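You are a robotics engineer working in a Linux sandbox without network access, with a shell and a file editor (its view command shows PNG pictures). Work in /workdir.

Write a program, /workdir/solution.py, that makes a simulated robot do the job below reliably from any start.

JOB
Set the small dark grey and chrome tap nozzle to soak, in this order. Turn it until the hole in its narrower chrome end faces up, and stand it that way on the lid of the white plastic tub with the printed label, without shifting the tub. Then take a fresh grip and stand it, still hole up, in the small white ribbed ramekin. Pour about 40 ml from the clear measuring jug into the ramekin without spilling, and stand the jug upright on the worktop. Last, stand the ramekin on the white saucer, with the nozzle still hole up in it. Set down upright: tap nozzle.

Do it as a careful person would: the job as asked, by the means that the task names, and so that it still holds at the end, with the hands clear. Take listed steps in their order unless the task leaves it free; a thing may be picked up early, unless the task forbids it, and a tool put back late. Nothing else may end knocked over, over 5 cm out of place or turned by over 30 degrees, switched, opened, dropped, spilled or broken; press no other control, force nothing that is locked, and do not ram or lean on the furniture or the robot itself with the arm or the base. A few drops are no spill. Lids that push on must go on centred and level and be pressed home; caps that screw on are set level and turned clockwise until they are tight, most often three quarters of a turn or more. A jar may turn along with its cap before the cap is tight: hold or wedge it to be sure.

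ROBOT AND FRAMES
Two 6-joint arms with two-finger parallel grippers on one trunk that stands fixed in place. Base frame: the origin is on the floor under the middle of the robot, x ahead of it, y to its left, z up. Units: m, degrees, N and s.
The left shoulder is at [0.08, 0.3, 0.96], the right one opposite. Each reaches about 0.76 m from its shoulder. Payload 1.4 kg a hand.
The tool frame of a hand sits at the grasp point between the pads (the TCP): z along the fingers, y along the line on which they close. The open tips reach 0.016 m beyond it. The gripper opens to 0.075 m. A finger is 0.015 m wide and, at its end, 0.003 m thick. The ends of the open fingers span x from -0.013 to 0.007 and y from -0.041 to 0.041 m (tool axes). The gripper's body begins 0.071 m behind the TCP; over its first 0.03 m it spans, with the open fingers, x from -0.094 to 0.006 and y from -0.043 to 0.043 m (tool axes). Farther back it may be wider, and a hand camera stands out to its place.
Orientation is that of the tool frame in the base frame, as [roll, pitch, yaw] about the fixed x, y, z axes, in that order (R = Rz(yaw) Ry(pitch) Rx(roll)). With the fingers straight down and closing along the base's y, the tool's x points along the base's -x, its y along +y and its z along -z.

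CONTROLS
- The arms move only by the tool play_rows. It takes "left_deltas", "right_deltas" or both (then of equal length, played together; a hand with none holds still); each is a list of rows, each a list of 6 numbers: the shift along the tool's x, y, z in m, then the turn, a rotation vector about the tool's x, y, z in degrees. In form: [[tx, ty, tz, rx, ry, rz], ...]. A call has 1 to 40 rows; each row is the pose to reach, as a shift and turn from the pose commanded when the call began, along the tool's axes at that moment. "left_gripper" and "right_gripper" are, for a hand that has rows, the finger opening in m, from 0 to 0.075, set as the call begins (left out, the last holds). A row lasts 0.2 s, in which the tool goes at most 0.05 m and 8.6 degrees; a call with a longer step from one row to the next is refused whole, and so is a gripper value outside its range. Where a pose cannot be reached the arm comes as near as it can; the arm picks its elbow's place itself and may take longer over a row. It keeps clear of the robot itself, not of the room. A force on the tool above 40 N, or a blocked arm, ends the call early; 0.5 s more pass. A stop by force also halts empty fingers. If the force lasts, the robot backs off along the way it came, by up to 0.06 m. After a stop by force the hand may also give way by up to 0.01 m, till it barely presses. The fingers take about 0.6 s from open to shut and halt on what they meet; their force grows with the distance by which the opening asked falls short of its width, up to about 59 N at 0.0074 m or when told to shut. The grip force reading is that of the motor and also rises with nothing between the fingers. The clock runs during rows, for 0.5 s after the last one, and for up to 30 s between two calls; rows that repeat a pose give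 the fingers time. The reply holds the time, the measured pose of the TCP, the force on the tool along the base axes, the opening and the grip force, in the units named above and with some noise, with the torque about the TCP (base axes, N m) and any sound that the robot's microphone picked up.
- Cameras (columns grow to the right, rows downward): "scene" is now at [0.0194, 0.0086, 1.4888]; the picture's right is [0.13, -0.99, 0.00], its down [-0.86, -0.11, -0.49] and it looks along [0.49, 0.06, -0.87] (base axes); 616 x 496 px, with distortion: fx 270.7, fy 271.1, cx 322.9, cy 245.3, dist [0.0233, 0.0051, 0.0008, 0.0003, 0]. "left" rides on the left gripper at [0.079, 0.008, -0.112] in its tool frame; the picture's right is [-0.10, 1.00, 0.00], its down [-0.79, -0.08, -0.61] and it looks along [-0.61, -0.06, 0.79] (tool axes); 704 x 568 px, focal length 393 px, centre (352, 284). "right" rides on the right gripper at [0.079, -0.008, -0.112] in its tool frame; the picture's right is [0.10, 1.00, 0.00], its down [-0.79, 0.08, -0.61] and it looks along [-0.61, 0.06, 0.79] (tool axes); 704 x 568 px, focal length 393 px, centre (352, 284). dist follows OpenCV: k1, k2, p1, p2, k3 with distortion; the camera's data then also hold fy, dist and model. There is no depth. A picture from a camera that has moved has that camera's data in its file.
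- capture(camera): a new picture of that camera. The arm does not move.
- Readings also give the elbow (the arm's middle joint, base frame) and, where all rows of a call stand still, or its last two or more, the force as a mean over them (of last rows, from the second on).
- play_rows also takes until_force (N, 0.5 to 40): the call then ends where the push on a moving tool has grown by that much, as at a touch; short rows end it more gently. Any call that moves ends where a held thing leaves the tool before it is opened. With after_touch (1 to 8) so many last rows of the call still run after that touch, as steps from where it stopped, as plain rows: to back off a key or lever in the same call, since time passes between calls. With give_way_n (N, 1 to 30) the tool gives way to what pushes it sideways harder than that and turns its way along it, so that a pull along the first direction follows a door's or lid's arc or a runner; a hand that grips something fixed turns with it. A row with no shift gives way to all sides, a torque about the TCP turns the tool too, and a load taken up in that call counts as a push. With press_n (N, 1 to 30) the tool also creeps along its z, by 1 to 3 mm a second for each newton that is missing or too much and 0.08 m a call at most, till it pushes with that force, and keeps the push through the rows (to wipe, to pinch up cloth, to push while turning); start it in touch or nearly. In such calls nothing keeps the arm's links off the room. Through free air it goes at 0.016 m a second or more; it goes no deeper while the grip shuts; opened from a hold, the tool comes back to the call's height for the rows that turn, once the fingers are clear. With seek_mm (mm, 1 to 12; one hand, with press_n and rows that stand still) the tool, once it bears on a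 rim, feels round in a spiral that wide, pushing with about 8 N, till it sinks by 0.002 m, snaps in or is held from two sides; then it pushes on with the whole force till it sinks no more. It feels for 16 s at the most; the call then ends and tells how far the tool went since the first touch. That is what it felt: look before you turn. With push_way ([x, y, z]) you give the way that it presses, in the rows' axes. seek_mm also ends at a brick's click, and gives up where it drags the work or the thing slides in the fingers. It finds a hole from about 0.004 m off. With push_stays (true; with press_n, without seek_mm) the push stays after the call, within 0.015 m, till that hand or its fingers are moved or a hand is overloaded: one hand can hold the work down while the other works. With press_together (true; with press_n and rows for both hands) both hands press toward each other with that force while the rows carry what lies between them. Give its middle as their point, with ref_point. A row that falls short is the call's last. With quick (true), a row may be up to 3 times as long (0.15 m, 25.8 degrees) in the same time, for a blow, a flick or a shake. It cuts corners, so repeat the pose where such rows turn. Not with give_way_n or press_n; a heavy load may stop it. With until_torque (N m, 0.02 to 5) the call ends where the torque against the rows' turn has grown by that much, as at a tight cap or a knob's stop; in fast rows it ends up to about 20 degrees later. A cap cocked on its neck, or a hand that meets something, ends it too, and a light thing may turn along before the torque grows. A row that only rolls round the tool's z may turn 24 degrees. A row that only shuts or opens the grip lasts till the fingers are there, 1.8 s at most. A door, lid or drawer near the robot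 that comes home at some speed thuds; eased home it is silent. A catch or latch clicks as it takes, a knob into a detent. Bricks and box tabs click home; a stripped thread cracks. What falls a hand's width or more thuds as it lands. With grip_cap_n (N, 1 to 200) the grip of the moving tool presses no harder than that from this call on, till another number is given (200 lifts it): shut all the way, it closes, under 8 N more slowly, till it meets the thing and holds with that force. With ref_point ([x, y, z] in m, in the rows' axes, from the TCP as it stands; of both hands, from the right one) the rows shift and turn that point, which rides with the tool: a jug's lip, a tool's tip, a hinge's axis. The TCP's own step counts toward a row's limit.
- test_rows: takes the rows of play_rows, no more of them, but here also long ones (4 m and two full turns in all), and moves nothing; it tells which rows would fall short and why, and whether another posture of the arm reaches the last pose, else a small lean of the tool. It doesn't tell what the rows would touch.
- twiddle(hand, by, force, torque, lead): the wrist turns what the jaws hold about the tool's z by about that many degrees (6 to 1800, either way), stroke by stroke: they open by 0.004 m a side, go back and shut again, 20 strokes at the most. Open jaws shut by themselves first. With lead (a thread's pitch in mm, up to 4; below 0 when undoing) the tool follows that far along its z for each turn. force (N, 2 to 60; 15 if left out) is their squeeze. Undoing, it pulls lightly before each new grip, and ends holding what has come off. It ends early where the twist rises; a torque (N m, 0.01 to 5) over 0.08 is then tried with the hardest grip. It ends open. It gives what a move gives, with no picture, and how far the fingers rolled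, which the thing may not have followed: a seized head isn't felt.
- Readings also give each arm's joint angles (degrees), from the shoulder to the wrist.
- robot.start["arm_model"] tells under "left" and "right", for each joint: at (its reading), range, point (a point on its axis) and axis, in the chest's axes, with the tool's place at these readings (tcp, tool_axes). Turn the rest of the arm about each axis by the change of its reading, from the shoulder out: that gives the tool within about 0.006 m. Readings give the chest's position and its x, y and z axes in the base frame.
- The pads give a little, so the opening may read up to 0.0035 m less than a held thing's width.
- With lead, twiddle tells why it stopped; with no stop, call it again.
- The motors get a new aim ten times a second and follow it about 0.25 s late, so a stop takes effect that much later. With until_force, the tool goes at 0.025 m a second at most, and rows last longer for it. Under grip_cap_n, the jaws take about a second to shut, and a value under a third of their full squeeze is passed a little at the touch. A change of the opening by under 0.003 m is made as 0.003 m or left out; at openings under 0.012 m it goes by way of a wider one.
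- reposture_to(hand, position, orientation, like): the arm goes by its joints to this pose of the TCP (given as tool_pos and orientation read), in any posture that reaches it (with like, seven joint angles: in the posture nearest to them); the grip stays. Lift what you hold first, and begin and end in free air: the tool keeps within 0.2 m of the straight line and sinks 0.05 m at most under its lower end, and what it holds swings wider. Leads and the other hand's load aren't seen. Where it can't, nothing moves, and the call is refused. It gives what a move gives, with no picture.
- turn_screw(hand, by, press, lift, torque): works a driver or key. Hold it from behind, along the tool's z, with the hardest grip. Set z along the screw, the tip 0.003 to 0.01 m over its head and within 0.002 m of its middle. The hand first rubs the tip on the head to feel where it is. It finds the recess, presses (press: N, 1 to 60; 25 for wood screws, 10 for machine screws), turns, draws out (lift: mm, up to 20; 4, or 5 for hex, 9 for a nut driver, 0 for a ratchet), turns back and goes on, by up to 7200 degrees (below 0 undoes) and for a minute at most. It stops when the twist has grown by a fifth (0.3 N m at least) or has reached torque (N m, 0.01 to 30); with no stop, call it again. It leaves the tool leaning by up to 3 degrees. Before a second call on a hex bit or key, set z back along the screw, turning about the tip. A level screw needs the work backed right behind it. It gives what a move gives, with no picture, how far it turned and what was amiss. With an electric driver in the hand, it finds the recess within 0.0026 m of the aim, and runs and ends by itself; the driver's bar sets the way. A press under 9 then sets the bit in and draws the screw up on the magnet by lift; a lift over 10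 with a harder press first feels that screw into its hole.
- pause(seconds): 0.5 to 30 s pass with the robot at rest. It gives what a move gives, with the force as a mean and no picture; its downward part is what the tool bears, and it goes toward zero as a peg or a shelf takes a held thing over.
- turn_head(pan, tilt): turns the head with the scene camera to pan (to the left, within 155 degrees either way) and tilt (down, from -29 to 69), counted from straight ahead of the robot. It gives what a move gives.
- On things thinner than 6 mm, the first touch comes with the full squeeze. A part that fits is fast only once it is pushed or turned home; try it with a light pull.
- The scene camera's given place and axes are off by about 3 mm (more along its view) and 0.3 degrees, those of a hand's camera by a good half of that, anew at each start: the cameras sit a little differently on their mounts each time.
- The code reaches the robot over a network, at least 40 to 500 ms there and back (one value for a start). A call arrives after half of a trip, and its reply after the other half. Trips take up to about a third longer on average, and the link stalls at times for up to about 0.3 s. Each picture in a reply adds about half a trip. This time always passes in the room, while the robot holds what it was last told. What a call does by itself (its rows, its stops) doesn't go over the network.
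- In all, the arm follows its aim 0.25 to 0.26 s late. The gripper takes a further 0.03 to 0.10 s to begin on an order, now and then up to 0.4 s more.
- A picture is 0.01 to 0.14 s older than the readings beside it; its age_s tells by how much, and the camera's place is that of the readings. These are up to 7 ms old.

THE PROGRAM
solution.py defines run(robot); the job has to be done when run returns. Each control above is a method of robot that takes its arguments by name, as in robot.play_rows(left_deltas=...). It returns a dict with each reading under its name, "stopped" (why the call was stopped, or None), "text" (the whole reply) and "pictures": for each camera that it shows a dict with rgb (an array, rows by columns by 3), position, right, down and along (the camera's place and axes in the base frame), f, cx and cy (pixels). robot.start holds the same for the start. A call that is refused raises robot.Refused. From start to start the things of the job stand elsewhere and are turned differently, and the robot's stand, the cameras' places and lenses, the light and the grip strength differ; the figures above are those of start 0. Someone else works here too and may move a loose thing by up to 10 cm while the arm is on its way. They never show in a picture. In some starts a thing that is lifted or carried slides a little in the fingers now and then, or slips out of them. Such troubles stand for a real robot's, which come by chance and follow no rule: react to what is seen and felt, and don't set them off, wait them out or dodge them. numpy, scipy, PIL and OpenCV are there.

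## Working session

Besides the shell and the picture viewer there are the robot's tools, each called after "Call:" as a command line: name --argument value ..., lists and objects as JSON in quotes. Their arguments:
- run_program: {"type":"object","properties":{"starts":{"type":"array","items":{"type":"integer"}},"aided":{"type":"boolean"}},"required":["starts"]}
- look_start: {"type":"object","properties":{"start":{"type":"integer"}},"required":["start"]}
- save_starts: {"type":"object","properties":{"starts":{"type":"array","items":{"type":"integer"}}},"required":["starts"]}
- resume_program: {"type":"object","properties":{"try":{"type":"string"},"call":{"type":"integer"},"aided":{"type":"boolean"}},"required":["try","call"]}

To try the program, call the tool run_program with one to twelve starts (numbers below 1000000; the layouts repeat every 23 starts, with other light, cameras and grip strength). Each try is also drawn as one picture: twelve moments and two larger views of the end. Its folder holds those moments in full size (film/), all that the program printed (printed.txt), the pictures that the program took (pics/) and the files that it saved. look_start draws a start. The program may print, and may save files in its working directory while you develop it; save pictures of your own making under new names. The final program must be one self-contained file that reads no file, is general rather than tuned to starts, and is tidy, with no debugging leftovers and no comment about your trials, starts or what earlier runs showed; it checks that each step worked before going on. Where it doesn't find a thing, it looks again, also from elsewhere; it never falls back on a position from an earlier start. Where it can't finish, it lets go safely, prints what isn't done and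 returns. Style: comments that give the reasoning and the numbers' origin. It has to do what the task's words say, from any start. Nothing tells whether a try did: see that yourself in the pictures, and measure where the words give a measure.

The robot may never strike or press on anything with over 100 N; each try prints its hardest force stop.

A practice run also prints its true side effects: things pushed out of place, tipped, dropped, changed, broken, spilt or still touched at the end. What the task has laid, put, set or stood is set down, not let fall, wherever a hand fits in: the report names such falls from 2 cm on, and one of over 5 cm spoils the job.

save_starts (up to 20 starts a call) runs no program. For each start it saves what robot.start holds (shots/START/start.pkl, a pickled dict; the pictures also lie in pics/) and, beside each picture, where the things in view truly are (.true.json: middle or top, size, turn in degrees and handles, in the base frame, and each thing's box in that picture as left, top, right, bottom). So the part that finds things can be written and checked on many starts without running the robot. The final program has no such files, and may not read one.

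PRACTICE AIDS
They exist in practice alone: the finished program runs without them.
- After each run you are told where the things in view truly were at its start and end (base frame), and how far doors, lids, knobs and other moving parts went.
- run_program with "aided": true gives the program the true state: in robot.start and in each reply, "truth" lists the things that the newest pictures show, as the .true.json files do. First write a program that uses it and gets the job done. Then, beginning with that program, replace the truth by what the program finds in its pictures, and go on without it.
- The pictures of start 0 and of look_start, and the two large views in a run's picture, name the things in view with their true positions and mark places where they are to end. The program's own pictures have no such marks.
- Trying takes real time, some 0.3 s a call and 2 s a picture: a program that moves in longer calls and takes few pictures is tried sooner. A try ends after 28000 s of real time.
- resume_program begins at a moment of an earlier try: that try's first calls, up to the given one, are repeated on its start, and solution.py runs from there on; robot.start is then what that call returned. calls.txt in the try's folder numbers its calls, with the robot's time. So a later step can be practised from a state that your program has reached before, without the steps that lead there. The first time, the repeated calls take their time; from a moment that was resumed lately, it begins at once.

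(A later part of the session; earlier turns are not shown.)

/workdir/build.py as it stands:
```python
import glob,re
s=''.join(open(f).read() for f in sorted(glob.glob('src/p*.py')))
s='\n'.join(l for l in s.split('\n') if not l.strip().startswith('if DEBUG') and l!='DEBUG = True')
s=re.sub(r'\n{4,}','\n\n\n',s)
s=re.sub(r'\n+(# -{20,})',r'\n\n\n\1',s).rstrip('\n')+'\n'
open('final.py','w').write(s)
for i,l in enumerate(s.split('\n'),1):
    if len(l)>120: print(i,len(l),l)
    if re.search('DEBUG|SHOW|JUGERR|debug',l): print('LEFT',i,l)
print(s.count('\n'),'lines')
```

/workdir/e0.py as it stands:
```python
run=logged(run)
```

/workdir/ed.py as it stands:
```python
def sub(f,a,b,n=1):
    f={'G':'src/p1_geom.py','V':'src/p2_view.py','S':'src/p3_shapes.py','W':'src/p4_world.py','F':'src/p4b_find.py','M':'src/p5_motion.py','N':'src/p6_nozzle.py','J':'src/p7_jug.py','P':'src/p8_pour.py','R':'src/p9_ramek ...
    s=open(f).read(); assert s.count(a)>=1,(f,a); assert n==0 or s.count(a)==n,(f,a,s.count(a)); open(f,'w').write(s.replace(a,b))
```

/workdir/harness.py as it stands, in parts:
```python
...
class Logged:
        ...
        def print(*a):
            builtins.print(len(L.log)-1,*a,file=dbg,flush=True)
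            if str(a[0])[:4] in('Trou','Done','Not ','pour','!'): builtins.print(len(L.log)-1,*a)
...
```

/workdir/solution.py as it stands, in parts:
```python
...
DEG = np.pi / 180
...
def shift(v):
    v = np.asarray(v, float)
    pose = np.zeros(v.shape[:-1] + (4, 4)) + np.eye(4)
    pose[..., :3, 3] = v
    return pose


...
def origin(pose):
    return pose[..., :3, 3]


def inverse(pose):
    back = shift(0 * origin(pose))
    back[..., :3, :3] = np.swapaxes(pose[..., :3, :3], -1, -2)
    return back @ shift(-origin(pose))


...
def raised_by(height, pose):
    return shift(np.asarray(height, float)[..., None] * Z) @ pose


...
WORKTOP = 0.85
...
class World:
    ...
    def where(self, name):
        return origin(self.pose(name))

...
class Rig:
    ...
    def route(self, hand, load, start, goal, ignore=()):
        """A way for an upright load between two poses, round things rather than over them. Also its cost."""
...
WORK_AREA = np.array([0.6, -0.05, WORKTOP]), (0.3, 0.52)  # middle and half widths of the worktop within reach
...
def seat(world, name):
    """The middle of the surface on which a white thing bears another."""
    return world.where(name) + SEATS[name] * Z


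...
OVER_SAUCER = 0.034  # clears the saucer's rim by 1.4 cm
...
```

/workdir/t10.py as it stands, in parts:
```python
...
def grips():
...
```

```bash
cd /workdir; cat > /tmp/e1.py <<'E'
from ed import sub
sub('M','''            off = np.column_stack([0.02 * (aside - 6)[:, None] * sideways + 0.015 * up[:, None] * Z, (twist - 3)[:, None] * 10 * DEG * Z])
''','''            off = np.hstack([np.outer(aside - 6, 0.02 * sideways) + np.outer(up, 0.015 * Z),
                             np.outer(twist - 3, 10 * DEG * Z)])
''')
sub('N','''    tiles = tiles[(np.abs(tiles - WORK_AREA[0])[:, :2] < WORK_AREA[1]).all(1) & (tiles[:, 0] < 0.7)]  # beyond is clutter
''','''    tiles = tiles[(np.abs(tiles - WORK_AREA[0])[:, :2] < WORK_AREA[1]).all(1)]
    tiles = tiles[tiles[:, 0] < 0.7]  # farther out the hand could not point down at it
''')
sub('N','''                yield view, host, seat(world, host), {"bowl": 0.026, "ramekin": 0.021, "tub": 0.04, "saucer": 0.056}[host]
''','''                yield view, host, seat(world, host), LEEWAY[host]
''')
sub('N','''THREAD = shift(0.047 * Z)  # where the pads take the nozzle
''','''THREAD = shift(0.047 * Z)  # where the pads take the nozzle
LEEWAY = {"bowl": 0.026, "ramekin": 0.021, "tub": 0.04, "saucer": 0.056}  # how far off each one's middle it can rest
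''')
sub('N','''            yield host, points[0, 2], places[good], -cost - np.linalg.norm(origin(places[good]) - world.where("nozzle"), axis=1)
''','''            far = np.linalg.norm(origin(places[good]) - world.where("nozzle"), axis=1)
            yield host, points[0, 2], places[good], -cost - far
''')
sub('J','''    score = np.minimum(able, 0.6) + 0.5 * np.clip(value, 0, 1) - 0.3 * left - 0.05 * np.abs(turns) - 0.5 * pitch[:, None]
''','''    cost = 0.3 * left + 0.05 * np.abs(turns) + 0.5 * pitch[:, None]
    score = np.minimum(able, 0.6) + 0.5 * np.clip(value, 0, 1) - cost
''')
sub('R','''            path, cost = rig.route(hand, ("ramekin", inverse(grips[k, a])), raised_by(OVER_SAUCER, ramekin),
                                   shift(world.where("saucer") + OVER_SAUCER * Z) @ place, ["ramekin", "nozzle", "saucer"])
''','''            ends = raised_by(OVER_SAUCER, ramekin), shift(world.where("saucer") + OVER_SAUCER * Z) @ place
            _, cost = rig.route(hand, ("ramekin", inverse(grips[k, a])), *ends, ["ramekin", "nozzle", "saucer"])
''')
sub('R',''' top {(path @ inverse(grips[k, a]))[:, 2, 3].max() - WORKTOP:.3f}''','')
sub('R','''    print("Done.")''','''    print(f"Done: the nozzle soaks hole up in the ramekin on the saucer, in about {rig.world.water:.0f} ml.")''')
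sub('G','''from collections import namedtuple
''','''"""Set a tap nozzle to soak.

The right hand takes the nozzle by its thread, turns it hole up and stands it on the tub's lid,
then takes it afresh and stands it in the ramekin. The left hand pours from the jug while the right
hand's camera reads the level in the ramekin. Last, one hand carries the ramekin to the saucer.

Each step starts from what the cameras show and ends with a look at its result, so a step that was
upset by a slip or by a moved thing is simply done again.
"""

from collections import namedtuple
''')
E
PYTHONPATH=. python /tmp/e1.py; python build.py; cat src/p*.py harness.py e0.py > solution.py; python -c "import solution, final"
```

```text
2213 lines
```

Call:
run_program --starts '[138,139,140,141,142,143,144,145,146,147,148,149]' --aided false

```text
start 138: the program ran to its end; ended at 597 s after 248 calls; force stops 0; side effects: none; picture: runs/038_start138/film.png
truly, at the start (base frame, m): tap nozzle middle [0.555, -0.302, 0.876], turned 159.0 degrees; tub lid middle [0.483, -0.085, 0.936], turned 131.0 degrees; ramekin top [0.42, 0.084, 0.858], turned -98.0 degrees; measuring jug middle [0.507, 0.323, 0.922], turned -115.0 degrees; ramekin middle [0.42, 0.084, 0.873], turned -98.0 degrees; right worktop top [0.72, -0.15, 0.85], turned -90.0 degrees; used saucer top [0.662, -0.02, 0.856], turned -91.0 degrees; noodle bowl middle [0.55, -0.3, 0.892], turned -90.0 degrees; scouring paste tub middle [0.483, -0.085, 0.896], turned 131.0 degrees; top drawer middle [0.674, 0.25, 0.734], slid to 0.0 (shut 0.0, open 0.575); teaspoon middle [0.685, 0.205, 0.857], turned -68.0 degrees; tumbler middle [0.715, 0.325, 0.896], turned -90.0 degrees; mug middle [0.695, 0.42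, 0.897], turned 145.0 degrees; left food cupboard door middle [0.429, -0.251, 0.486], turned to 0.0 degrees (shut 0.0, open 108.0)
truly, at the end (base frame, m): tap nozzle middle [0.66, -0.014, 0.896], turned -76.0 degrees; tub lid middle [0.483, -0.085, 0.936], turned 131.0 degrees; ramekin top [0.666, -0.017, 0.867], turned -101.0 degrees; measuring jug middle [0.502, 0.345, 0.922], turned 131.0 degrees; ramekin middle [0.666, -0.017, 0.882], turned -101.0 degrees; right worktop top [0.72, -0.15, 0.85], turned -90.0 degrees
truly, parts that move: top drawer slides from 0 (shut) to 575 (open) mm: 0 at the start, 0 to 0 on the way, 0 at the end; left food cupboard door turns from 0 (shut) to 108 (open) degrees: 0 at the start, 0 to 0 on the way, 0 at the end; kettle switch turns from 0 (shut) to 14 (open) degrees: 0 at the start, 0 to 0 on the way, 0 at the end; kettle lid turns from 0 (shut) to 82 (open) degrees: -0 at the start, -0 to -0 on the way, -0 at the end; kitchen scale tare button slides from 0 (shut) to 2 (open) mm: -0 at the start, -0 to -0 on the way, -0 at the end; second drawer slides from 0 (shut) to 575 (open) mm: 0 at the start, 0 to 0 on the way, 0 at the end
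214 poured 41.08800000000005 
248 Done: the nozzle soaks hole up in the ramekin on the saucer, in about 41 ml.

start 139: the program ran to its end; ended at 637 s after 284 calls; force stops 0; side effects: none; picture: runs/038_start139/film.png
truly, at the start (base frame, m): tap nozzle middle [0.555, -0.302, 0.876], turned 159.0 degrees; tub lid middle [0.541, -0.116, 0.936], turned -11.0 degrees; ramekin top [0.525, 0.018, 0.858], turned 83.0 degrees; measuring jug middle [0.458, 0.299, 0.922], turned -83.0 degrees; ramekin middle [0.525, 0.018, 0.873], turned 83.0 degrees; right worktop top [0.72, -0.15, 0.85], turned -90.0 degrees; used saucer top [0.68, 0.0, 0.856], turned -90.0 degrees; noodle bowl middle [0.55, -0.3, 0.892], turned -90.0 degrees; scouring paste tub middle [0.541, -0.116, 0.896], turned -11.0 degrees; teaspoon middle [0.685, 0.205, 0.857], turned -68.0 degrees; top drawer middle [0.674, 0.25, 0.734], slid to 0.0 (shut 0.0, open 0.575); left food cupboard door middle [0.429, -0.251, 0.486], turned to 0.0 degrees (shut 0.0, open 108.0); tumbler middle [0.715, 0.325, 0.896], turned -90.0 degrees; mug middle [0.695, 0.42, 0.897], turned 145.0 degrees
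truly, at the end (base frame, m): tap nozzle middle [0.676, -0.001, 0.893], turned -63.0 degrees; tub lid middle [0.541, -0.116, 0.936], turned -11.0 degrees; ramekin top [0.681, -0.001, 0.864], turned 75.0 degrees; measuring jug middle [0.441, 0.329, 0.922], turned 158.0 degrees; ramekin middle [0.681, -0.001, 0.879], turned 75.0 degrees; right worktop top [0.72, -0.15, 0.85], turned -90.0 degrees; used saucer top [0.68, 0.0, 0.856], turned -90.0 degrees
truly, parts that move: top drawer slides from 0 (shut) to 575 (open) mm: 0 at the start, 0 to 0 on the way, 0 at the end; left food cupboard door turns from 0 (shut) to 108 (open) degrees: 0 at the start, 0 to 0 on the way, 0 at the end; kettle switch turns from 0 (shut) to 14 (open) degrees: 0 at the start, 0 to 0 on the way, 0 at the end; kitchen scale tare button slides from 0 (shut) to 2 (open) mm: -0 at the start, -0 to -0 on the way, -0 at the end; kettle lid turns from 0 (shut) to 82 (open) degrees: -0 at the start, -0 to -0 on the way, -0 at the end; second drawer slides from 0 (shut) to 575 (open) mm: 0 at the start, 0 to 0 on the way, 0 at the end
131 Trouble (pour 40 ml into the ramekin and stand the jug up): the jug is not where it was.
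246 Trouble (pour 40 ml into the ramekin and stand the jug up): a move was stopped: left hand out of reach, approached as far as the arm can.
251 poured 39.16800000000005 
284 Done: the nozzle soaks hole up in the ramekin on the saucer, in about 39 ml.

start 140: the program ran to its end; ended at 504 s after 223 calls; force stops 0; side effects: none; picture: runs/038_start140/film.png
truly, at the start (base frame, m): tap nozzle middle [0.555, -0.352, 0.876], turned 159.0 degrees; tub lid middle [0.474, -0.095, 0.936], turned 50.0 degrees; ramekin top [0.455, 0.087, 0.858], turned 124.0 degrees; measuring jug middle [0.478, 0.292, 0.922], turned 36.0 degrees; ramekin middle [0.455, 0.087, 0.873], turned 124.0 degrees; right worktop top [0.72, -0.2, 0.85], turned -90.0 degrees; used saucer top [0.716, -0.154, 0.856], turned -6.0 degrees; noodle bowl middle [0.55, -0.35, 0.892], turned -90.0 degrees; scouring paste tub middle [0.474, -0.095, 0.896], turned 50.0 degrees; mug middle [0.695, 0.37, 0.897], turned 145.0 degrees; tumbler middle [0.715, 0.275, 0.896], turned -90.0 degrees; top drawer middle [0.674, 0.2, 0.734], slid to 0.0 (shut 0.0, open 0.575); left food cupboard door middle [0.429, -0.301, 0.486], turned to 0.0 degrees (shut 0.0, open 108.0); teaspoon middle [0.685, 0.155, 0.857], turned -68.0 degrees; sink plug middle [0.688, 0.483, 0.865], turned -90.0 degrees; saucer middle [0.716, -0.154, 0.86], turned -6.0 degrees
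truly, at the end (base frame, m): tap nozzle middle [0.718, -0.151, 0.893], turned -43.0 degrees; tub lid middle [0.474, -0.095, 0.936], turned 50.0 degrees; ramekin top [0.72, -0.153, 0.864], turned 120.0 degrees; measuring jug middle [0.48, 0.292, 0.922], turned 36.0 degrees; ramekin middle [0.72, -0.153, 0.879], turned 120.0 degrees; right worktop top [0.72, -0.2, 0.85], turned -90.0 degrees; used saucer top [0.72, -0.151, 0.856], turned -8.0 degrees
truly, parts that move: top drawer slides from 0 (shut) to 575 (open) mm: 0 at the start, 0 to 0 on the way, 0 at the end; left food cupboard door turns from 0 (shut) to 108 (open) degrees: 0 at the start, 0 to 0 on the way, 0 at the end; kettle switch turns from 0 (shut) to 14 (open) degrees: 0 at the start, 0 to 0 on the way, 0 at the end; kettle lid turns from 0 (shut) to 82 (open) degrees: -0 at the start, -0 to -0 on the way, -0 at the end; kitchen scale tare button slides from 0 (shut) to 2 (open) mm: -0 at the start, -0 to -0 on the way, -0 at the end; second drawer slides from 0 (shut) to 575 (open) mm: 0 at the start, 0 to 0 on the way, 0 at the end
190 poured 38.20800000000005 
223 Done: the nozzle soaks hole up in the ramekin on the saucer, in about 38 ml.

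start 141: the program ran to its end; ended at 589 s after 241 calls; force stops 0; side effects: none; picture: runs/038_start141/film.png
truly, at the start (base frame, m): tap nozzle middle [0.555, -0.302, 0.876], turned 159.0 degrees; tub lid middle [0.438, -0.038, 0.936], turned -75.0 degrees; ramekin top [0.444, 0.13, 0.858], turned -57.0 degrees; measuring jug middle [0.464, 0.309, 0.922], turned 19.0 degrees; ramekin middle [0.444, 0.13, 0.873], turned -57.0 degrees; right worktop top [0.72, -0.15, 0.85], turned -90.0 degrees; used saucer top [0.66, 0.028, 0.856], turned 0.0 degrees; noodle bowl middle [0.55, -0.3, 0.892], turned -90.0 degrees; scouring paste tub middle [0.438, -0.038, 0.896], turned -75.0 degrees; mug middle [0.695, 0.42, 0.897], turned 145.0 degrees; top drawer middle [0.674, 0.25, 0.734], slid to 0.0 (shut 0.0, open 0.575); left food cupboard door middle [0.429, -0.251, 0.486], turned to 0.0 degrees (shut 0.0, open 108.0); tumbler middle [0.715, 0.325, 0.896], turned -90.0 degrees; sink plug middle [0.688, 0.533, 0.865], turned -90.0 degrees; teaspoon middle [0.685, 0.205, 0.857], turned -68.0 degrees
truly, at the end (base frame, m): tap nozzle middle [0.658, 0.028, 0.893], turned -46.0 degrees; tub lid middle [0.438, -0.038, 0.936], turned -75.0 degrees; ramekin top [0.659, 0.028, 0.864], turned -52.0 degrees; measuring jug middle [0.452, 0.322, 0.922], turned 96.0 degrees; ramekin middle [0.659, 0.028, 0.879], turned -52.0 degrees; right worktop top [0.72, -0.15, 0.85], turned -90.0 degrees; used saucer top [0.66, 0.028, 0.856], turned 1.0 degrees
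truly, parts that move: top drawer slides from 0 (shut) to 575 (open) mm: 0 at the start, 0 to 0 on the way, 0 at the end; left food cupboard door turns from 0 (shut) to 108 (open) degrees: 0 at the start, 0 to 0 on the way, 0 at the end; kettle switch turns from 0 (shut) to 14 (open) degrees: 0 at the start, 0 to 0 on the way, 0 at the end; kettle lid turns from 0 (shut) to 82 (open) degrees: -0 at the start, -0 to -0 on the way, -0 at the end; kitchen scale tare button slides from 0 (shut) to 2 (open) mm: -0 at the start, -0 to -0 on the way, -0 at the end; second drawer slides from 0 (shut) to 575 (open) mm: 0 at the start, 0 to 0 on the way, 0 at the end
210 poured 41.08800000000005 
241 Done: the nozzle soaks hole up in the ramekin on the saucer, in about 41 ml.

start 142: the program ran to its end; ended at 557 s after 247 calls; force stops 0; side effects: none; picture: runs/038_start142/film.png
truly, at the start (base frame, m): tap nozzle middle [0.555, -0.302, 0.876], turned 159.0 degrees; tub lid middle [0.443, -0.069, 0.936], turned -71.0 degrees; ramekin top [0.549, 0.118, 0.858], turned 86.0 degrees; measuring jug middle [0.474, 0.292, 0.922], turned -33.0 degrees; ramekin middle [0.549, 0.118, 0.873], turned 86.0 degrees; right worktop top [0.72, -0.15, 0.85], turned -90.0 degrees; used saucer top [0.655, -0.065, 0.856], turned 111.0 degrees; noodle bowl middle [0.55, -0.3, 0.892], turned -90.0 degrees; scouring paste tub middle [0.443, -0.069, 0.896], turned -71.0 degrees; teaspoon middle [0.685, 0.205, 0.857], turned -68.0 degrees; top drawer middle [0.674, 0.25, 0.734], slid to 0.0 (shut 0.0, open 0.575); left food cupboard door middle [0.429, -0.251, 0.486], turned to 0.0 degrees (shut 0.0, open 108.0); saucer middle [0.655, -0.065, 0.86], turned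 111.0 degrees; tumbler middle [0.715, 0.325, 0.896], turned -90.0 degrees; mug middle [0.695, 0.42, 0.897], turned 145.0 degrees
truly, at the end (base frame, m): tap nozzle middle [0.66, -0.051, 0.896], turned -68.0 degrees; tub lid middle [0.443, -0.069, 0.936], turned -71.0 degrees; ramekin top [0.661, -0.064, 0.867], turned 81.0 degrees; measuring jug middle [0.469, 0.311, 0.922], turned 69.0 degrees; ramekin middle [0.66, -0.064, 0.882], turned 81.0 degrees; right worktop top [0.72, -0.15, 0.85], turned -90.0 degrees; used saucer top [0.655, -0.065, 0.856], turned 111.0 degrees
truly, parts that move: top drawer slides from 0 (shut) to 575 (open) mm: 0 at the start, 0 to 0 on the way, 0 at the end; left food cupboard door turns from 0 (shut) to 108 (open) degrees: 0 at the start, 0 to 0 on the way, 0 at the end; kettle switch turns from 0 (shut) to 14 (open) degrees: 0 at the start, 0 to 0 on the way, 0 at the end; kettle lid turns from 0 (shut) to 82 (open) degrees: -0 at the start, -0 to -0 on the way, -0 at the end; kitchen scale tare button slides from 0 (shut) to 2 (open) mm: -0 at the start, -0 to -0 on the way, -0 at the end; second drawer slides from 0 (shut) to 575 (open) mm: 0 at the start, 0 to 0 on the way, 0 at the end
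214 poured 42.04800000000005 
247 Done: the nozzle soaks hole up in the ramekin on the saucer, in about 42 ml.

start 143: the program ran to its end; ended at 893 s after 346 calls; force stops 0; side effects: used saucer was pushed out of place; picture: runs/038_start143/film.png
truly, at the start (base frame, m): tap nozzle middle [0.555, -0.302, 0.876], turned 159.0 degrees; tub lid middle [0.418, -0.032, 0.936], turned -178.0 degrees; ramekin top [0.552, 0.063, 0.858], turned 160.0 degrees; measuring jug middle [0.496, 0.259, 0.922], turned -100.0 degrees; ramekin middle [0.552, 0.063, 0.873], turned 160.0 degrees; right worktop top [0.72, -0.15, 0.85], turned -90.0 degrees; used saucer top [0.685, -0.087, 0.856], turned 4.0 degrees; noodle bowl middle [0.55, -0.3, 0.892], turned -90.0 degrees; scouring paste tub middle [0.418, -0.032, 0.896], turned -178.0 degrees; top drawer middle [0.674, 0.25, 0.734], slid to 0.0 (shut 0.0, open 0.575); teaspoon middle [0.685, 0.205, 0.857], turned -68.0 degrees; tumbler middle [0.715, 0.325, 0.896], turned -90.0 degrees; mug middle [0.695, 0.42, 0.897], turned 145.0 degrees; left food cupboard door middle [0.429, -0.251, 0.486], turned to 0.0 degrees (shut 0.0, open 108.0); saucer middle [0.685, -0.087, 0.86], turned 4.0 degrees; sink plug middle [0.688, 0.533, 0.865], turned -90.0 degrees
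truly, at the end (base frame, m): tap nozzle middle [0.746, -0.239, 0.895], turned 102.0 degrees; tub lid middle [0.418, -0.032, 0.936], turned -178.0 degrees; ramekin top [0.75, -0.235, 0.866], turned 168.0 degrees; measuring jug middle [0.484, 0.289, 0.922], turned 129.0 degrees; ramekin middle [0.75, -0.234, 0.881], turned 168.0 degrees; right worktop top [0.72, -0.15, 0.85], turned -90.0 degrees; used saucer top [0.747, -0.233, 0.856], turned 27.0 degrees
truly, parts that move: top drawer slides from 0 (shut) to 575 (open) mm: 0 at the start, 0 to 0 on the way, 0 at the end; left food cupboard door turns from 0 (shut) to 108 (open) degrees: 0 at the start, 0 to 0 on the way, 0 at the end; kettle switch turns from 0 (shut) to 14 (open) degrees: 0 at the start, 0 to 0 on the way, 0 at the end; kettle lid turns from 0 (shut) to 82 (open) degrees: -0 at the start, -0 to -0 on the way, -0 at the end; kitchen scale tare button slides from 0 (shut) to 2 (open) mm: -0 at the start, -0 to -0 on the way, -0 at the end; second drawer slides from 0 (shut) to 575 (open) mm: 0 at the start, 0 to 0 on the way, 0 at the end
209 poured 40.12800000000005 
230 Trouble (stand the ramekin on the saucer): the saucer is not where it was.
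266 Trouble (stand the ramekin on the saucer): the saucer is not where it was.
298 Trouble (stand the ramekin on the saucer): the saucer is not where it was.
346 Done: the nozzle soaks hole up in the ramekin on the saucer, in about 40 ml.

start 144: the program ran to its end; ended at 566 s after 216 calls; force stops 0; side effects: none; picture: runs/038_start144/film.png
truly, at the start (base frame, m): tap nozzle middle [0.555, -0.302, 0.876], turned 159.0 degrees; tub lid middle [0.453, -0.133, 0.936], turned -89.0 degrees; ramekin top [0.456, 0.061, 0.858], turned 51.0 degrees; measuring jug middle [0.48, 0.291, 0.922], turned 107.0 degrees; ramekin middle [0.456, 0.061, 0.873], turned 51.0 degrees; right worktop top [0.72, -0.15, 0.85], turned -90.0 degrees; used saucer top [0.66, -0.096, 0.856], turned 7.0 degrees; scouring paste tub middle [0.453, -0.133, 0.896], turned -89.0 degrees; noodle bowl middle [0.55, -0.3, 0.892], turned -90.0 degrees; top drawer middle [0.674, 0.25, 0.734], slid to 0.0 (shut 0.0, open 0.575); teaspoon middle [0.685, 0.205, 0.857], turned -68.0 degrees; saucer middle [0.66, -0.096, 0.86], turned 7.0 degrees; tumbler middle [0.715, 0.325, 0.896], turned -90.0 degrees; mug middle [0.695, 0.42, 0.897], turned 145.0 degrees; left food cupboard door middle [0.429, -0.251, 0.486], turned to 0.0 degrees (shut 0.0, open 108.0); sink plug middle [0.688, 0.533, 0.865], turned -90.0 degrees
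truly, at the end (base frame, m): tap nozzle middle [0.663, -0.09, 0.895], turned -53.0 degrees; tub lid middle [0.453, -0.133, 0.936], turned -89.0 degrees; ramekin top [0.662, -0.097, 0.866], turned 46.0 degrees; measuring jug middle [0.482, 0.293, 0.922], turned 106.0 degrees; ramekin middle [0.662, -0.097, 0.881], turned 46.0 degrees; right worktop top [0.72, -0.15, 0.85], turned -90.0 degrees; used saucer top [0.66, -0.096, 0.856], turned 7.0 degrees
truly, parts that move: top drawer slides from 0 (shut) to 575 (open) mm: 0 at the start, 0 to 0 on the way, 0 at the end; left food cupboard door turns from 0 (shut) to 108 (open) degrees: 0 at the start, 0 to 0 on the way, 0 at the end; kettle switch turns from 0 (shut) to 14 (open) degrees: 0 at the start, 0 to 0 on the way, 0 at the end; kettle lid turns from 0 (shut) to 82 (open) degrees: -0 at the start, -0 to -0 on the way, -0 at the end; kitchen scale tare button slides from 0 (shut) to 2 (open) mm: -0 at the start, -0 to -0 on the way, -0 at the end; second drawer slides from 0 (shut) to 575 (open) mm: 0 at the start, 0 to 0 on the way, 0 at the end
185 poured 42.04800000000005 
216 Done: the nozzle soaks hole up in the ramekin on the saucer, in about 42 ml.

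start 145: the program ran to its end; ended at 540 s after 244 calls; force stops 0; side effects: none; picture: runs/038_start145/film.png
truly, at the start (base frame, m): tap nozzle middle [0.555, -0.402, 0.876], turned 159.0 degrees; tub lid middle [0.485, -0.18, 0.936], turned 73.0 degrees; ramekin top [0.452, -0.045, 0.858], turned -160.0 degrees; measuring jug middle [0.482, 0.192, 0.922], turned -25.0 degrees; ramekin middle [0.452, -0.045, 0.873], turned -160.0 degrees; right worktop top [0.72, -0.25, 0.85], turned -90.0 degrees; used saucer top [0.732, -0.176, 0.856], turned -37.0 degrees; noodle bowl middle [0.55, -0.4, 0.892], turned -90.0 degrees; rice bowl middle [0.52, -0.81, 0.884], turned -90.0 degrees; mug middle [0.695, 0.32, 0.897], turned 145.0 degrees; sink plug middle [0.688, 0.433, 0.865], turned -90.0 degrees; tumbler middle [0.715, 0.225, 0.896], turned -90.0 degrees; top drawer middle [0.674, 0.15, 0.734], slid to 0.0 (shut 0.0, open 0.575); teaspoon middle [0.685, 0.105, 0.857], turned -68.0 degrees; scouring paste tub middle [0.485, -0.18, 0.896], turned 73.0 degrees
truly, at the end (base frame, m): tap nozzle middle [0.731, -0.174, 0.893], turned -58.0 degrees; tub lid middle [0.485, -0.18, 0.936], turned 73.0 degrees; ramekin top [0.731, -0.175, 0.864], turned -167.0 degrees; measuring jug middle [0.471, 0.22, 0.922], turned 74.0 degrees; ramekin middle [0.731, -0.175, 0.879], turned -167.0 degrees; right worktop top [0.72, -0.25, 0.85], turned -90.0 degrees; used saucer top [0.732, -0.176, 0.856], turned -36.0 degrees
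truly, parts that move: top drawer slides from 0 (shut) to 575 (open) mm: 0 at the start, 0 to 0 on the way, 0 at the end; kettle switch turns from 0 (shut) to 14 (open) degrees: 0 at the start, 0 to 0 on the way, 0 at the end; kettle lid turns from 0 (shut) to 82 (open) degrees: -0 at the start, -0 to -0 on the way, -0 at the end; electric pot heat dial turns from 210 (shut) to 0 (open) degrees: 210 at the start, 210 to 210 on the way, 210 at the end; kitchen scale tare button slides from 0 (shut) to 2 (open) mm: -0 at the start, -0 to -0 on the way, -0 at the end; second drawer slides from 0 (shut) to 575 (open) mm: 0 at the start, 0 to 0 on the way, 0 at the end
214 poured 43.00800000000005 
244 Done: the nozzle soaks hole up in the ramekin on the saucer, in about 43 ml.

start 146: the program ran to its end; ended at 518 s after 230 calls; force stops 0; side effects: none; picture: runs/038_start146/film.png
truly, at the start (base frame, m): tap nozzle middle [0.505, -0.352, 0.876], turned 159.0 degrees; tub lid middle [0.432, -0.135, 0.936], turned -167.0 degrees; ramekin top [0.434, -0.01, 0.858], turned 18.0 degrees; measuring jug middle [0.441, 0.333, 0.922], turned 58.0 degrees; ramekin middle [0.434, -0.01, 0.873], turned 18.0 degrees; right worktop top [0.67, -0.2, 0.85], turned -90.0 degrees; used saucer top [0.606, -0.025, 0.856], turned -176.0 degrees; teaspoon middle [0.635, 0.155, 0.857], turned -68.0 degrees; tumbler middle [0.665, 0.275, 0.896], turned -90.0 degrees; top drawer middle [0.624, 0.2, 0.734], slid to 0.0 (shut 0.0, open 0.575); mug middle [0.645, 0.37, 0.897], turned 145.0 degrees; saucer middle [0.606, -0.025, 0.86], turned -176.0 degrees; rice bowl middle [0.47, -0.76, 0.884], turned -90.0 degrees; noodle bowl middle [0.5, -0.35, 0.892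], turned -90.0 degrees; second drawer middle [0.624, 0.2, 0.6], slid to 0.0 (shut 0.0, open 0.575); scouring paste tub middle [0.432, -0.135, 0.896], turned -167.0 degrees
truly, at the end (base frame, m): tap nozzle middle [0.606, -0.027, 0.893], turned -34.0 degrees; tub lid middle [0.432, -0.135, 0.936], turned -167.0 degrees; ramekin top [0.605, -0.027, 0.864], turned 18.0 degrees; measuring jug middle [0.441, 0.329, 0.922], turned 58.0 degrees; ramekin middle [0.605, -0.027, 0.879], turned 18.0 degrees; right worktop top [0.67, -0.2, 0.85], turned -90.0 degrees; used saucer top [0.606, -0.025, 0.856], turned -176.0 degrees
truly, parts that move: top drawer slides from 0 (shut) to 575 (open) mm: 0 at the start, 0 to 0 on the way, 0 at the end; second drawer slides from 0 (shut) to 575 (open) mm: 0 at the start, 0 to 0 on the way, 0 at the end; right food cupboard door turns from 0 (shut) to 108 (open) degrees: 0 at the start, 0 to 0 on the way, 0 at the end; kettle switch turns from 0 (shut) to 14 (open) degrees: 0 at the start, 0 to 0 on the way, 0 at the end; kettle lid turns from 0 (shut) to 82 (open) degrees: -0 at the start, -0 to -0 on the way, -0 at the end; kitchen scale tare button slides from 0 (shut) to 2 (open) mm: -0 at the start, -0 to -0 on the way, -0 at the end; electric pot heat dial turns from 210 (shut) to 0 (open) degrees: 210 at the start, 210 to 210 on the way, 210 at the end
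37 Trouble (stand the nozzle hole up on the tub's lid): the nozzle slipped out of the right hand.
199 poured 44.928000000000054 
230 Done: the nozzle soaks hole up in the ramekin on the saucer, in about 45 ml.

start 147: the program ran to its end; ended at 616 s after 254 calls; force stops 0; side effects: none; picture: runs/038_start147/film.png
truly, at the start (base frame, m): tap nozzle middle [0.505, -0.302, 0.876], turned 159.0 degrees; tub lid middle [0.468, -0.109, 0.936], turned -10.0 degrees; ramekin top [0.478, 0.028, 0.858], turned 28.0 degrees; measuring jug middle [0.408, 0.275, 0.922], turned -126.0 degrees; ramekin middle [0.478, 0.028, 0.873], turned 28.0 degrees; right worktop top [0.67, -0.15, 0.85], turned -90.0 degrees; used saucer top [0.63, 0.0, 0.856], turned -90.0 degrees; tumbler middle [0.665, 0.325, 0.896], turned -90.0 degrees; mug middle [0.645, 0.42, 0.897], turned 145.0 degrees; noodle bowl middle [0.5, -0.3, 0.892], turned -90.0 degrees; teaspoon middle [0.635, 0.205, 0.857], turned -68.0 degrees; top drawer middle [0.624, 0.25, 0.734], slid to 0.0 (shut 0.0, open 0.575); scouring paste tub middle [0.468, -0.109, 0.896], turned -10.0 degrees; sink plug middle [0.638, 0.533, 0.865], turned -90.0 degrees; second drawer middle [0.624, 0.25, 0.6], slid to 0.0 (shut 0.0, open 0.575); saucer middle [0.63, 0.0, 0.86], turned -90.0 degrees
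truly, at the end (base frame, m): tap nozzle middle [0.63, -0.002, 0.895], turned -32.0 degrees; tub lid middle [0.468, -0.109, 0.936], turned -11.0 degrees; ramekin top [0.634, -0.001, 0.866], turned 49.0 degrees; measuring jug middle [0.408, 0.304, 0.922], turned 119.0 degrees; ramekin middle [0.633, -0.001, 0.881], turned 49.0 degrees; right worktop top [0.67, -0.15, 0.85], turned -90.0 degrees; used saucer top [0.63, 0.0, 0.856], turned -90.0 degrees
truly, parts that move: top drawer slides from 0 (shut) to 575 (open) mm: 0 at the start, 0 to 0 on the way, 0 at the end; second drawer slides from 0 (shut) to 575 (open) mm: 0 at the start, 0 to 0 on the way, 0 at the end; left food cupboard door turns from 0 (shut) to 108 (open) degrees: 0 at the start, 0 to 0 on the way, 0 at the end; kettle switch turns from 0 (shut) to 14 (open) degrees: 0 at the start, 0 to 0 on the way, 0 at the end; kitchen scale tare button slides from 0 (shut) to 2 (open) mm: -0 at the start, -0 to -0 on the way, -0 at the end; kettle lid turns from 0 (shut) to 82 (open) degrees: -0 at the start, -0 to -0 on the way, -0 at the end
213 poured 45.888000000000055 
254 Done: the nozzle soaks hole up in the ramekin on the saucer, in about 46 ml.

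start 148: the program ran to its end; ended at 651 s after 240 calls; force stops 0; side effects: none; picture: runs/038_start148/film.png
truly, at the start (base frame, m): tap nozzle middle [0.555, -0.302, 0.876], turned 159.0 degrees; tub lid middle [0.424, -0.049, 0.936], turned -8.0 degrees; ramekin top [0.428, 0.068, 0.858], turned 98.0 degrees; measuring jug middle [0.486, 0.221, 0.922], turned -157.0 degrees; ramekin middle [0.428, 0.068, 0.873], turned 98.0 degrees; right worktop top [0.72, -0.15, 0.85], turned -90.0 degrees; used saucer top [0.661, -0.03, 0.856], turned -95.0 degrees; noodle bowl middle [0.55, -0.3, 0.892], turned -90.0 degrees; scouring paste tub middle [0.424, -0.049, 0.896], turned -8.0 degrees; top drawer middle [0.674, 0.25, 0.734], slid to 0.0 (shut 0.0, open 0.575); teaspoon middle [0.685, 0.205, 0.857], turned -68.0 degrees; tumbler middle [0.715, 0.325, 0.896], turned -90.0 degrees; mug middle [0.695, 0.42, 0.897], turned 145.0 degrees; left food cupboard door middle [0.429, -0.251, 0.486], turned to 0.0 degrees (shut 0.0, open 108.0); saucer middle [0.661, -0.03, 0.86], turned -95.0 degrees; sink plug middle [0.688, 0.533, 0.865], turned -90.0 degrees
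truly, at the end (base frame, m): tap nozzle middle [0.662, -0.026, 0.895], turned -50.0 degrees; tub lid middle [0.424, -0.049, 0.936], turned -8.0 degrees; ramekin top [0.662, -0.031, 0.866], turned 103.0 degrees; measuring jug middle [0.492, 0.245, 0.922], turned 111.0 degrees; ramekin middle [0.662, -0.03, 0.881], turned 103.0 degrees; right worktop top [0.72, -0.15, 0.85], turned -90.0 degrees; used saucer top [0.661, -0.028, 0.856], turned -99.0 degrees
truly, parts that move: top drawer slides from 0 (shut) to 575 (open) mm: 0 at the start, 0 to 0 on the way, 0 at the end; left food cupboard door turns from 0 (shut) to 108 (open) degrees: 0 at the start, 0 to 0 on the way, 0 at the end; kettle switch turns from 0 (shut) to 14 (open) degrees: 0 at the start, 0 to 0 on the way, 0 at the end; kettle lid turns from 0 (shut) to 82 (open) degrees: -0 at the start, -0 to -0 on the way, -0 at the end; kitchen scale tare button slides from 0 (shut) to 2 (open) mm: -0 at the start, -0 to -0 on the way, -0 at the end; electric pot heat dial turns from 210 (shut) to 0 (open) degrees: 210 at the start, 210 to 210 on the way, 210 at the end; second drawer slides from 0 (shut) to 575 (open) mm: 0 at the start, 0 to 0 on the way, 0 at the end
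208 poured 39.16800000000005 
240 Done: the nozzle soaks hole up in the ramekin on the saucer, in about 39 ml.

start 149: the program ran to its end; ended at 508 s after 237 calls; force stops 0; side effects: none; picture: runs/038_start149/film.png
truly, at the start (base frame, m): tap nozzle middle [0.555, -0.302, 0.876], turned 159.0 degrees; tub lid middle [0.537, -0.038, 0.936], turned -77.0 degrees; ramekin top [0.416, 0.074, 0.858], turned 5.0 degrees; measuring jug middle [0.472, 0.28, 0.922], turned -160.0 degrees; ramekin middle [0.416, 0.074, 0.873], turned 5.0 degrees; right worktop top [0.72, -0.15, 0.85], turned -90.0 degrees; used saucer top [0.723, -0.094, 0.856], turned -171.0 degrees; noodle bowl middle [0.55, -0.3, 0.892], turned -90.0 degrees; mug middle [0.695, 0.42, 0.897], turned 145.0 degrees; sink plug middle [0.688, 0.533, 0.865], turned -90.0 degrees; tumbler middle [0.715, 0.325, 0.896], turned -90.0 degrees; scouring paste tub middle [0.537, -0.038, 0.896], turned -77.0 degrees; top drawer middle [0.674, 0.25, 0.734], slid to 0.0 (shut 0.0, open 0.575); teaspoon middle [0.685, 0.205, 0.857], turned -68.0 degrees; left food cupboard door middle [0.429, -0.251, 0.486], turned to 0.0 degrees (shut 0.0, open 108.0); second drawer middle [0.674, 0.25, 0.6], slid to 0.0 (shut 0.0, open 0.575)
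truly, at the end (base frame, m): tap nozzle middle [0.725, -0.096, 0.893], turned -29.0 degrees; tub lid middle [0.537, -0.038, 0.936], turned -77.0 degrees; ramekin top [0.724, -0.093, 0.864], turned 7.0 degrees; measuring jug middle [0.476, 0.3, 0.922], turned 101.0 degrees; ramekin middle [0.724, -0.093, 0.879], turned 7.0 degrees; right worktop top [0.72, -0.15, 0.85], turned -90.0 degrees; used saucer top [0.723, -0.094, 0.856], turned -171.0 degrees
truly, parts that move: top drawer slides from 0 (shut) to 575 (open) mm: 0 at the start, 0 to 0 on the way, 0 at the end; left food cupboard door turns from 0 (shut) to 108 (open) degrees: 0 at the start, 0 to 0 on the way, 0 at the end; second drawer slides from 0 (shut) to 575 (open) mm: 0 at the start, 0 to 0 on the way, 0 at the end; kettle switch turns from 0 (shut) to 14 (open) degrees: 0 at the start, 0 to 0 on the way, 0 at the end; kitchen scale tare button slides from 0 (shut) to 2 (open) mm: -0 at the start, -0 to -0 on the way, -0 at the end; kettle lid turns from 0 (shut) to 82 (open) degrees: -0 at the start, -0 to -0 on the way, -0 at the end
204 poured 41.08800000000005 
237 Done: the nozzle soaks hole up in the ramekin on the saucer, in about 41 ml.
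```

```bash
cd /workdir; awk '$1>=205' runs/038_start143/dbg.txt | cut -c1-200; echo; sed -n 205,350p runs/038_start143/calls.txt | cut -c1-110 | head -70; cat tv.py
```

```text
208   jug [0.4828 0.2769 2.2474] 0.975 1.0 
209 poured 40.12800000000005 
215 nozzle ramekin [0.5423 0.0626 0.858 ] [(np.float64(0.78), array([ 0.5407,  0.0606, -0.0038])), (np.float64(0.64), array([ 0.5539,  0.0816, -0.442 ]))] 
215 volume 38.20800000000005 (np.float64(21.75000000000001), np.float64(0.1105694360822219), array([21.75]))
215 ramekin right -1 p48 d0.022 turn 18 take 1.00 put 0.99 short 0.0 cost 68 merit 1.08
215 ramekin right -1 p54 d0.022 turn 0 take 1.00 put 0.94 short 0.0 cost 47 merit 1.09
215 ramekin right -1 p57 d0.019 turn 0 take 0.99 put 0.99 short 0.0 cost 22 merit 1.11
215 ramekin right 1 p54 d0.022 turn -48 take 0.97 put 0.94 short 0.0 cost 11 merit 1.10
215 ramekin right 1 p48 d0.022 turn -42 take 0.90 put 0.91 short 0.0 cost 11 merit 1.10
223   at [ 0.2933 -0.9191  0.114 ] [ 0.0406  0.1847 -0.1049] [0.5423 0.0626 0.85  ] 
224 gap 0.0096 
229   confirm saucer right 0 {'saucer': False} [0. 0.]
230   confirm saucer scene 0 {'bowl': True, 'tub': True} [ 0.0788 -0.0125]
230 Trouble (stand the ramekin on the saucer): the saucer is not where it was.
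239    press [ 0.287  -1.9943  6.7993] 7.6
241 stood [0.5425 0.0606 0.8568] 0.24269971031321944 
251 nozzle ramekin [0.543  0.0683 0.858 ] [(np.float64(0.67), array([ 0.5423,  0.0636, -0.0083])), (np.float64(0.58), array([ 0.5543,  0.0861, -0.4078]))] 
251 volume 39.16800000000005 (np.float64(22.000000000000014), np.float64(0.1145116990370146), array([22.]))
251 ramekin right -1 p54 d0.022 turn 0 take 1.00 put 0.94 short 0.0 cost 49 merit 1.09
251 ramekin right -1 p57 d0.019 turn 0 take 0.99 put 1.00 short 0.0 cost 23 merit 1.10
251 ramekin right 1 p48 d0.022 turn -72 take 0.77 put 0.80 short 0.0 cost 14 merit 0.91
251 ramekin right 1 p57 d0.015 turn -81 take 1.00 put 1.00 short 0.0 cost 14 merit 0.90
259   at [0.1404 0.0948 1.3617] [ 0.0993 -0.0099 -0.1686] [0.543  0.0682 0.85  ] 
260 gap 0.0096 
265   confirm saucer right 0 {'saucer': False} [0. 0.]
266   confirm saucer scene 0 {'tub': True} [ 0.0528 -0.0001]
266 Trouble (stand the ramekin on the saucer): the saucer is not where it was.
272    press [ 0.2878 -1.9328  5.8027] 4.9
274 stood [0.5433 0.0662 0.8558] 0.281855593827503 
284 nozzle ramekin [0.5413 0.0721 0.858 ] [(np.float64(0.62), array([0.5402, 0.066 , 0.0118])), (np.float64(0.56), array([ 0.5523,  0.0903, -0.4063]))] 
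284 volume 39.16800000000005 (np.float64(22.000000000000014), np.float64(0.10963103804456548), array([22.]))
284 ramekin right -1 p57 d0.015 turn -3 take 0.84 put 0.80 short 0.0 cost 26 merit 0.81
284 ramekin right -1 p57 d0.019 turn -3 take 0.79 put 0.66 short 0.0 cost 27 merit 0.77
284 ramekin right 1 p57 d0.015 turn -9 take 0.47 put 0.46 short 0.0 cost 53 merit 0.39
284 ramekin right 1 p60 d0.015 turn -15 take 0.47 put 0.50 short 0.0 cost 26 merit 0.44
292   at [-0.4758  1.4508  1.6003] [-0.0359 -0.0284  0.2015] [0.5417 0.0716 0.85  ] 
293 gap 0.009 
298 Trouble (stand the ramekin on the saucer): the saucer is not where it was.
308    press [-0.3327 -2.2684  3.2154] 3.7
310 stood [0.5414 0.0693 0.8532] 0.45814347200589306 
317 nozzle ramekin [0.5418 0.0725 0.858 ] [(np.float64(0.6), array([0.5417, 0.0674, 0.0054])), (np.float64(0.63), array([0.5434, 0.0527, 0.3845]))] 
317 volume 39.16800000000005 (np.float64(22.000000000000014), np.float64(0.12137691162246887), array([22.]))
317 ramekin right -1 p60 d0.015 turn -3 take 0.55 put 0.77 short 0.0 cost 22 merit 0.55
317 ramekin right 1 p60 d0.015 turn -9 take 0.45 put 0.45 short 0.0 cost 42 merit 0.39
323   at [-1.084  -0.2107 -0.7123] [-0.3978  0.1607  0.0642] [0.5419 0.0723 0.85  ] 
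324 gap 0.009 
331   hold ramekin [-0.7337  0.5841 -2.4665] [ 0.8198 -4.5742  4.4207] 0.41
331   hold wide [-1.6921  1.8274  4.3373] [-1.8093 -3.2769  2.8882] 0.71
331    slid [-0.6574  4.2367  7.719 ]
339    press [3.2971 0.5328 3.2759] 3.7
341 stood [ 0.7432 -0.2381  0.8593] 0.8642583604310975 
341    withdraw 4 [8 8 8 8 8] [-4.375 -3.25  -2.125  0.25   2.75 ]
342 left 
345 nozzle ramekin [ 0.7425 -0.2384  0.864 ] [(np.float64(0.68), array([ 0.7414, -0.2442, -0.005 ])), (np.float64(0.46), array([ 0.7458, -0.2222, -0.8257]))] 
345 volume 42.04800000000005 (np.float64(22.750000000000014), np.float64(0.11311230821385314), array([22.75])) [2.6833 0.2502 6.    ]
346 Done: the nozzle soaks hole up in the ramekin on the saucer, in about 40 ml.

205 495.8 s play_rows
206 503.6 s play_rows
207 505.2 s pause
208 505.5 s capture
209 512.7 s play_rows
210 520.1 s play_rows
211 521.7 s pause
212 522.1 s capture
213 525.6 s play_rows
214 527.1 s pause
215 527.5 s capture
216 541.7 s play_rows
217 543.2 s pause
218 543.6 s capture
219 546.9 s play_rows
220 549.5 s play_rows
221 551.0 s play_rows
222 555.2 s play_rows
223 556.2 s play_rows
224 557.7 s play_rows
225 563.0 s play_rows
226 564.6 s play_rows
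227 573.1 s play_rows
228 574.6 s pause
229 575.0 s capture
230 575.7 s capture
231 576.5 s capture
232 585.7 s play_rows
233 587.5 s play_rows
234 590.4 s play_rows
235 591.9 s play_rows
236 594.8 s play_rows
237 596.3 s play_rows
238 598.5 s play_rows
239 600.0 s play_rows
240 602.3 s play_rows
241 604.1 s play_rows
242 606.6 s play_rows
243 610.5 s play_rows
244 612.1 s pause
245 612.5 s capture
246 615.7 s play_rows
247 617.2 s pause
248 617.6 s capture
249 621.5 s play_rows
250 623.1 s pause
251 623.4 s capture
252 635.7 s play_rows
253 637.3 s pause
254 637.6 s capture
255 641.0 s play_rows
256 643.5 s play_rows
257 644.9 s play_rows
258 649.1 s play_rows
259 650.6 s play_rows
260 652.0 s play_rows
261 657.3 s play_rows
262 659.1 s play_rows
263 668.4 s play_rows
264 669.9 s pause
265 670.3 s capture
266 671.1 s capture
267 671.9 s capture
268 682.5 s play_rows
269 683.8 s play_rows
270 686.6 s play_rows
271 688.5 s play_rows
272 689.6 s play_rows
273 692.2 s play_rows
274 693.6 s play_rows
from dev import *
# tv.py cols scale run:idx[:also] ...  overlay of traces, green = on an edge
ims=[]
for a in sys.argv[3:]:
    run,i,*also=a.split(':'); i=int(i); L,_=load2(run); rig,v=view_at(L,i); W=rig.world; also=also[0] if also and also[0] in W.floor else None
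    r=W.see(v,also); names=[n for n in W.floor if (n in RINGS or n==also) and W.in_view(v,n)]; z=np.concatenate([np.zeros(6)]+[W.x[W.slot[n]] for n in names])
    im=bgr(v,.75); im[v.free==0]=im[v.free==0]*.7+[40,0,0]; s=float(sys.argv[2]); im=cv2.resize(im,None,fx=s,fy=s,interpolation=cv2.INTER_CUBIC); out={}
    for t in W.traces(v,names,z):
        if not len(t.normals): continue
        uv=t.pixels(z); off,st=v.edges(uv,t.normals,4,t.kind); ok=(st>t.contrast)&(abs(off)<t.within); out[t.name]=(len(ok),int(ok.sum()))
        draw(im,uv[ok],(0,200,0),s); draw(im,uv[~ok&(st>t.contrast)],(0,0,255),s); draw(im,uv[st<=t.contrast],(255,0,255),s)
    print(a,r,out); im=im if v.camera=='scene' else im[::-1,::-1].copy(); cv2.putText(im,str(i),(8,28),0,1,(0,255,0),2); ims.append(im)
mont(ims,int(sys.argv[1]))
```

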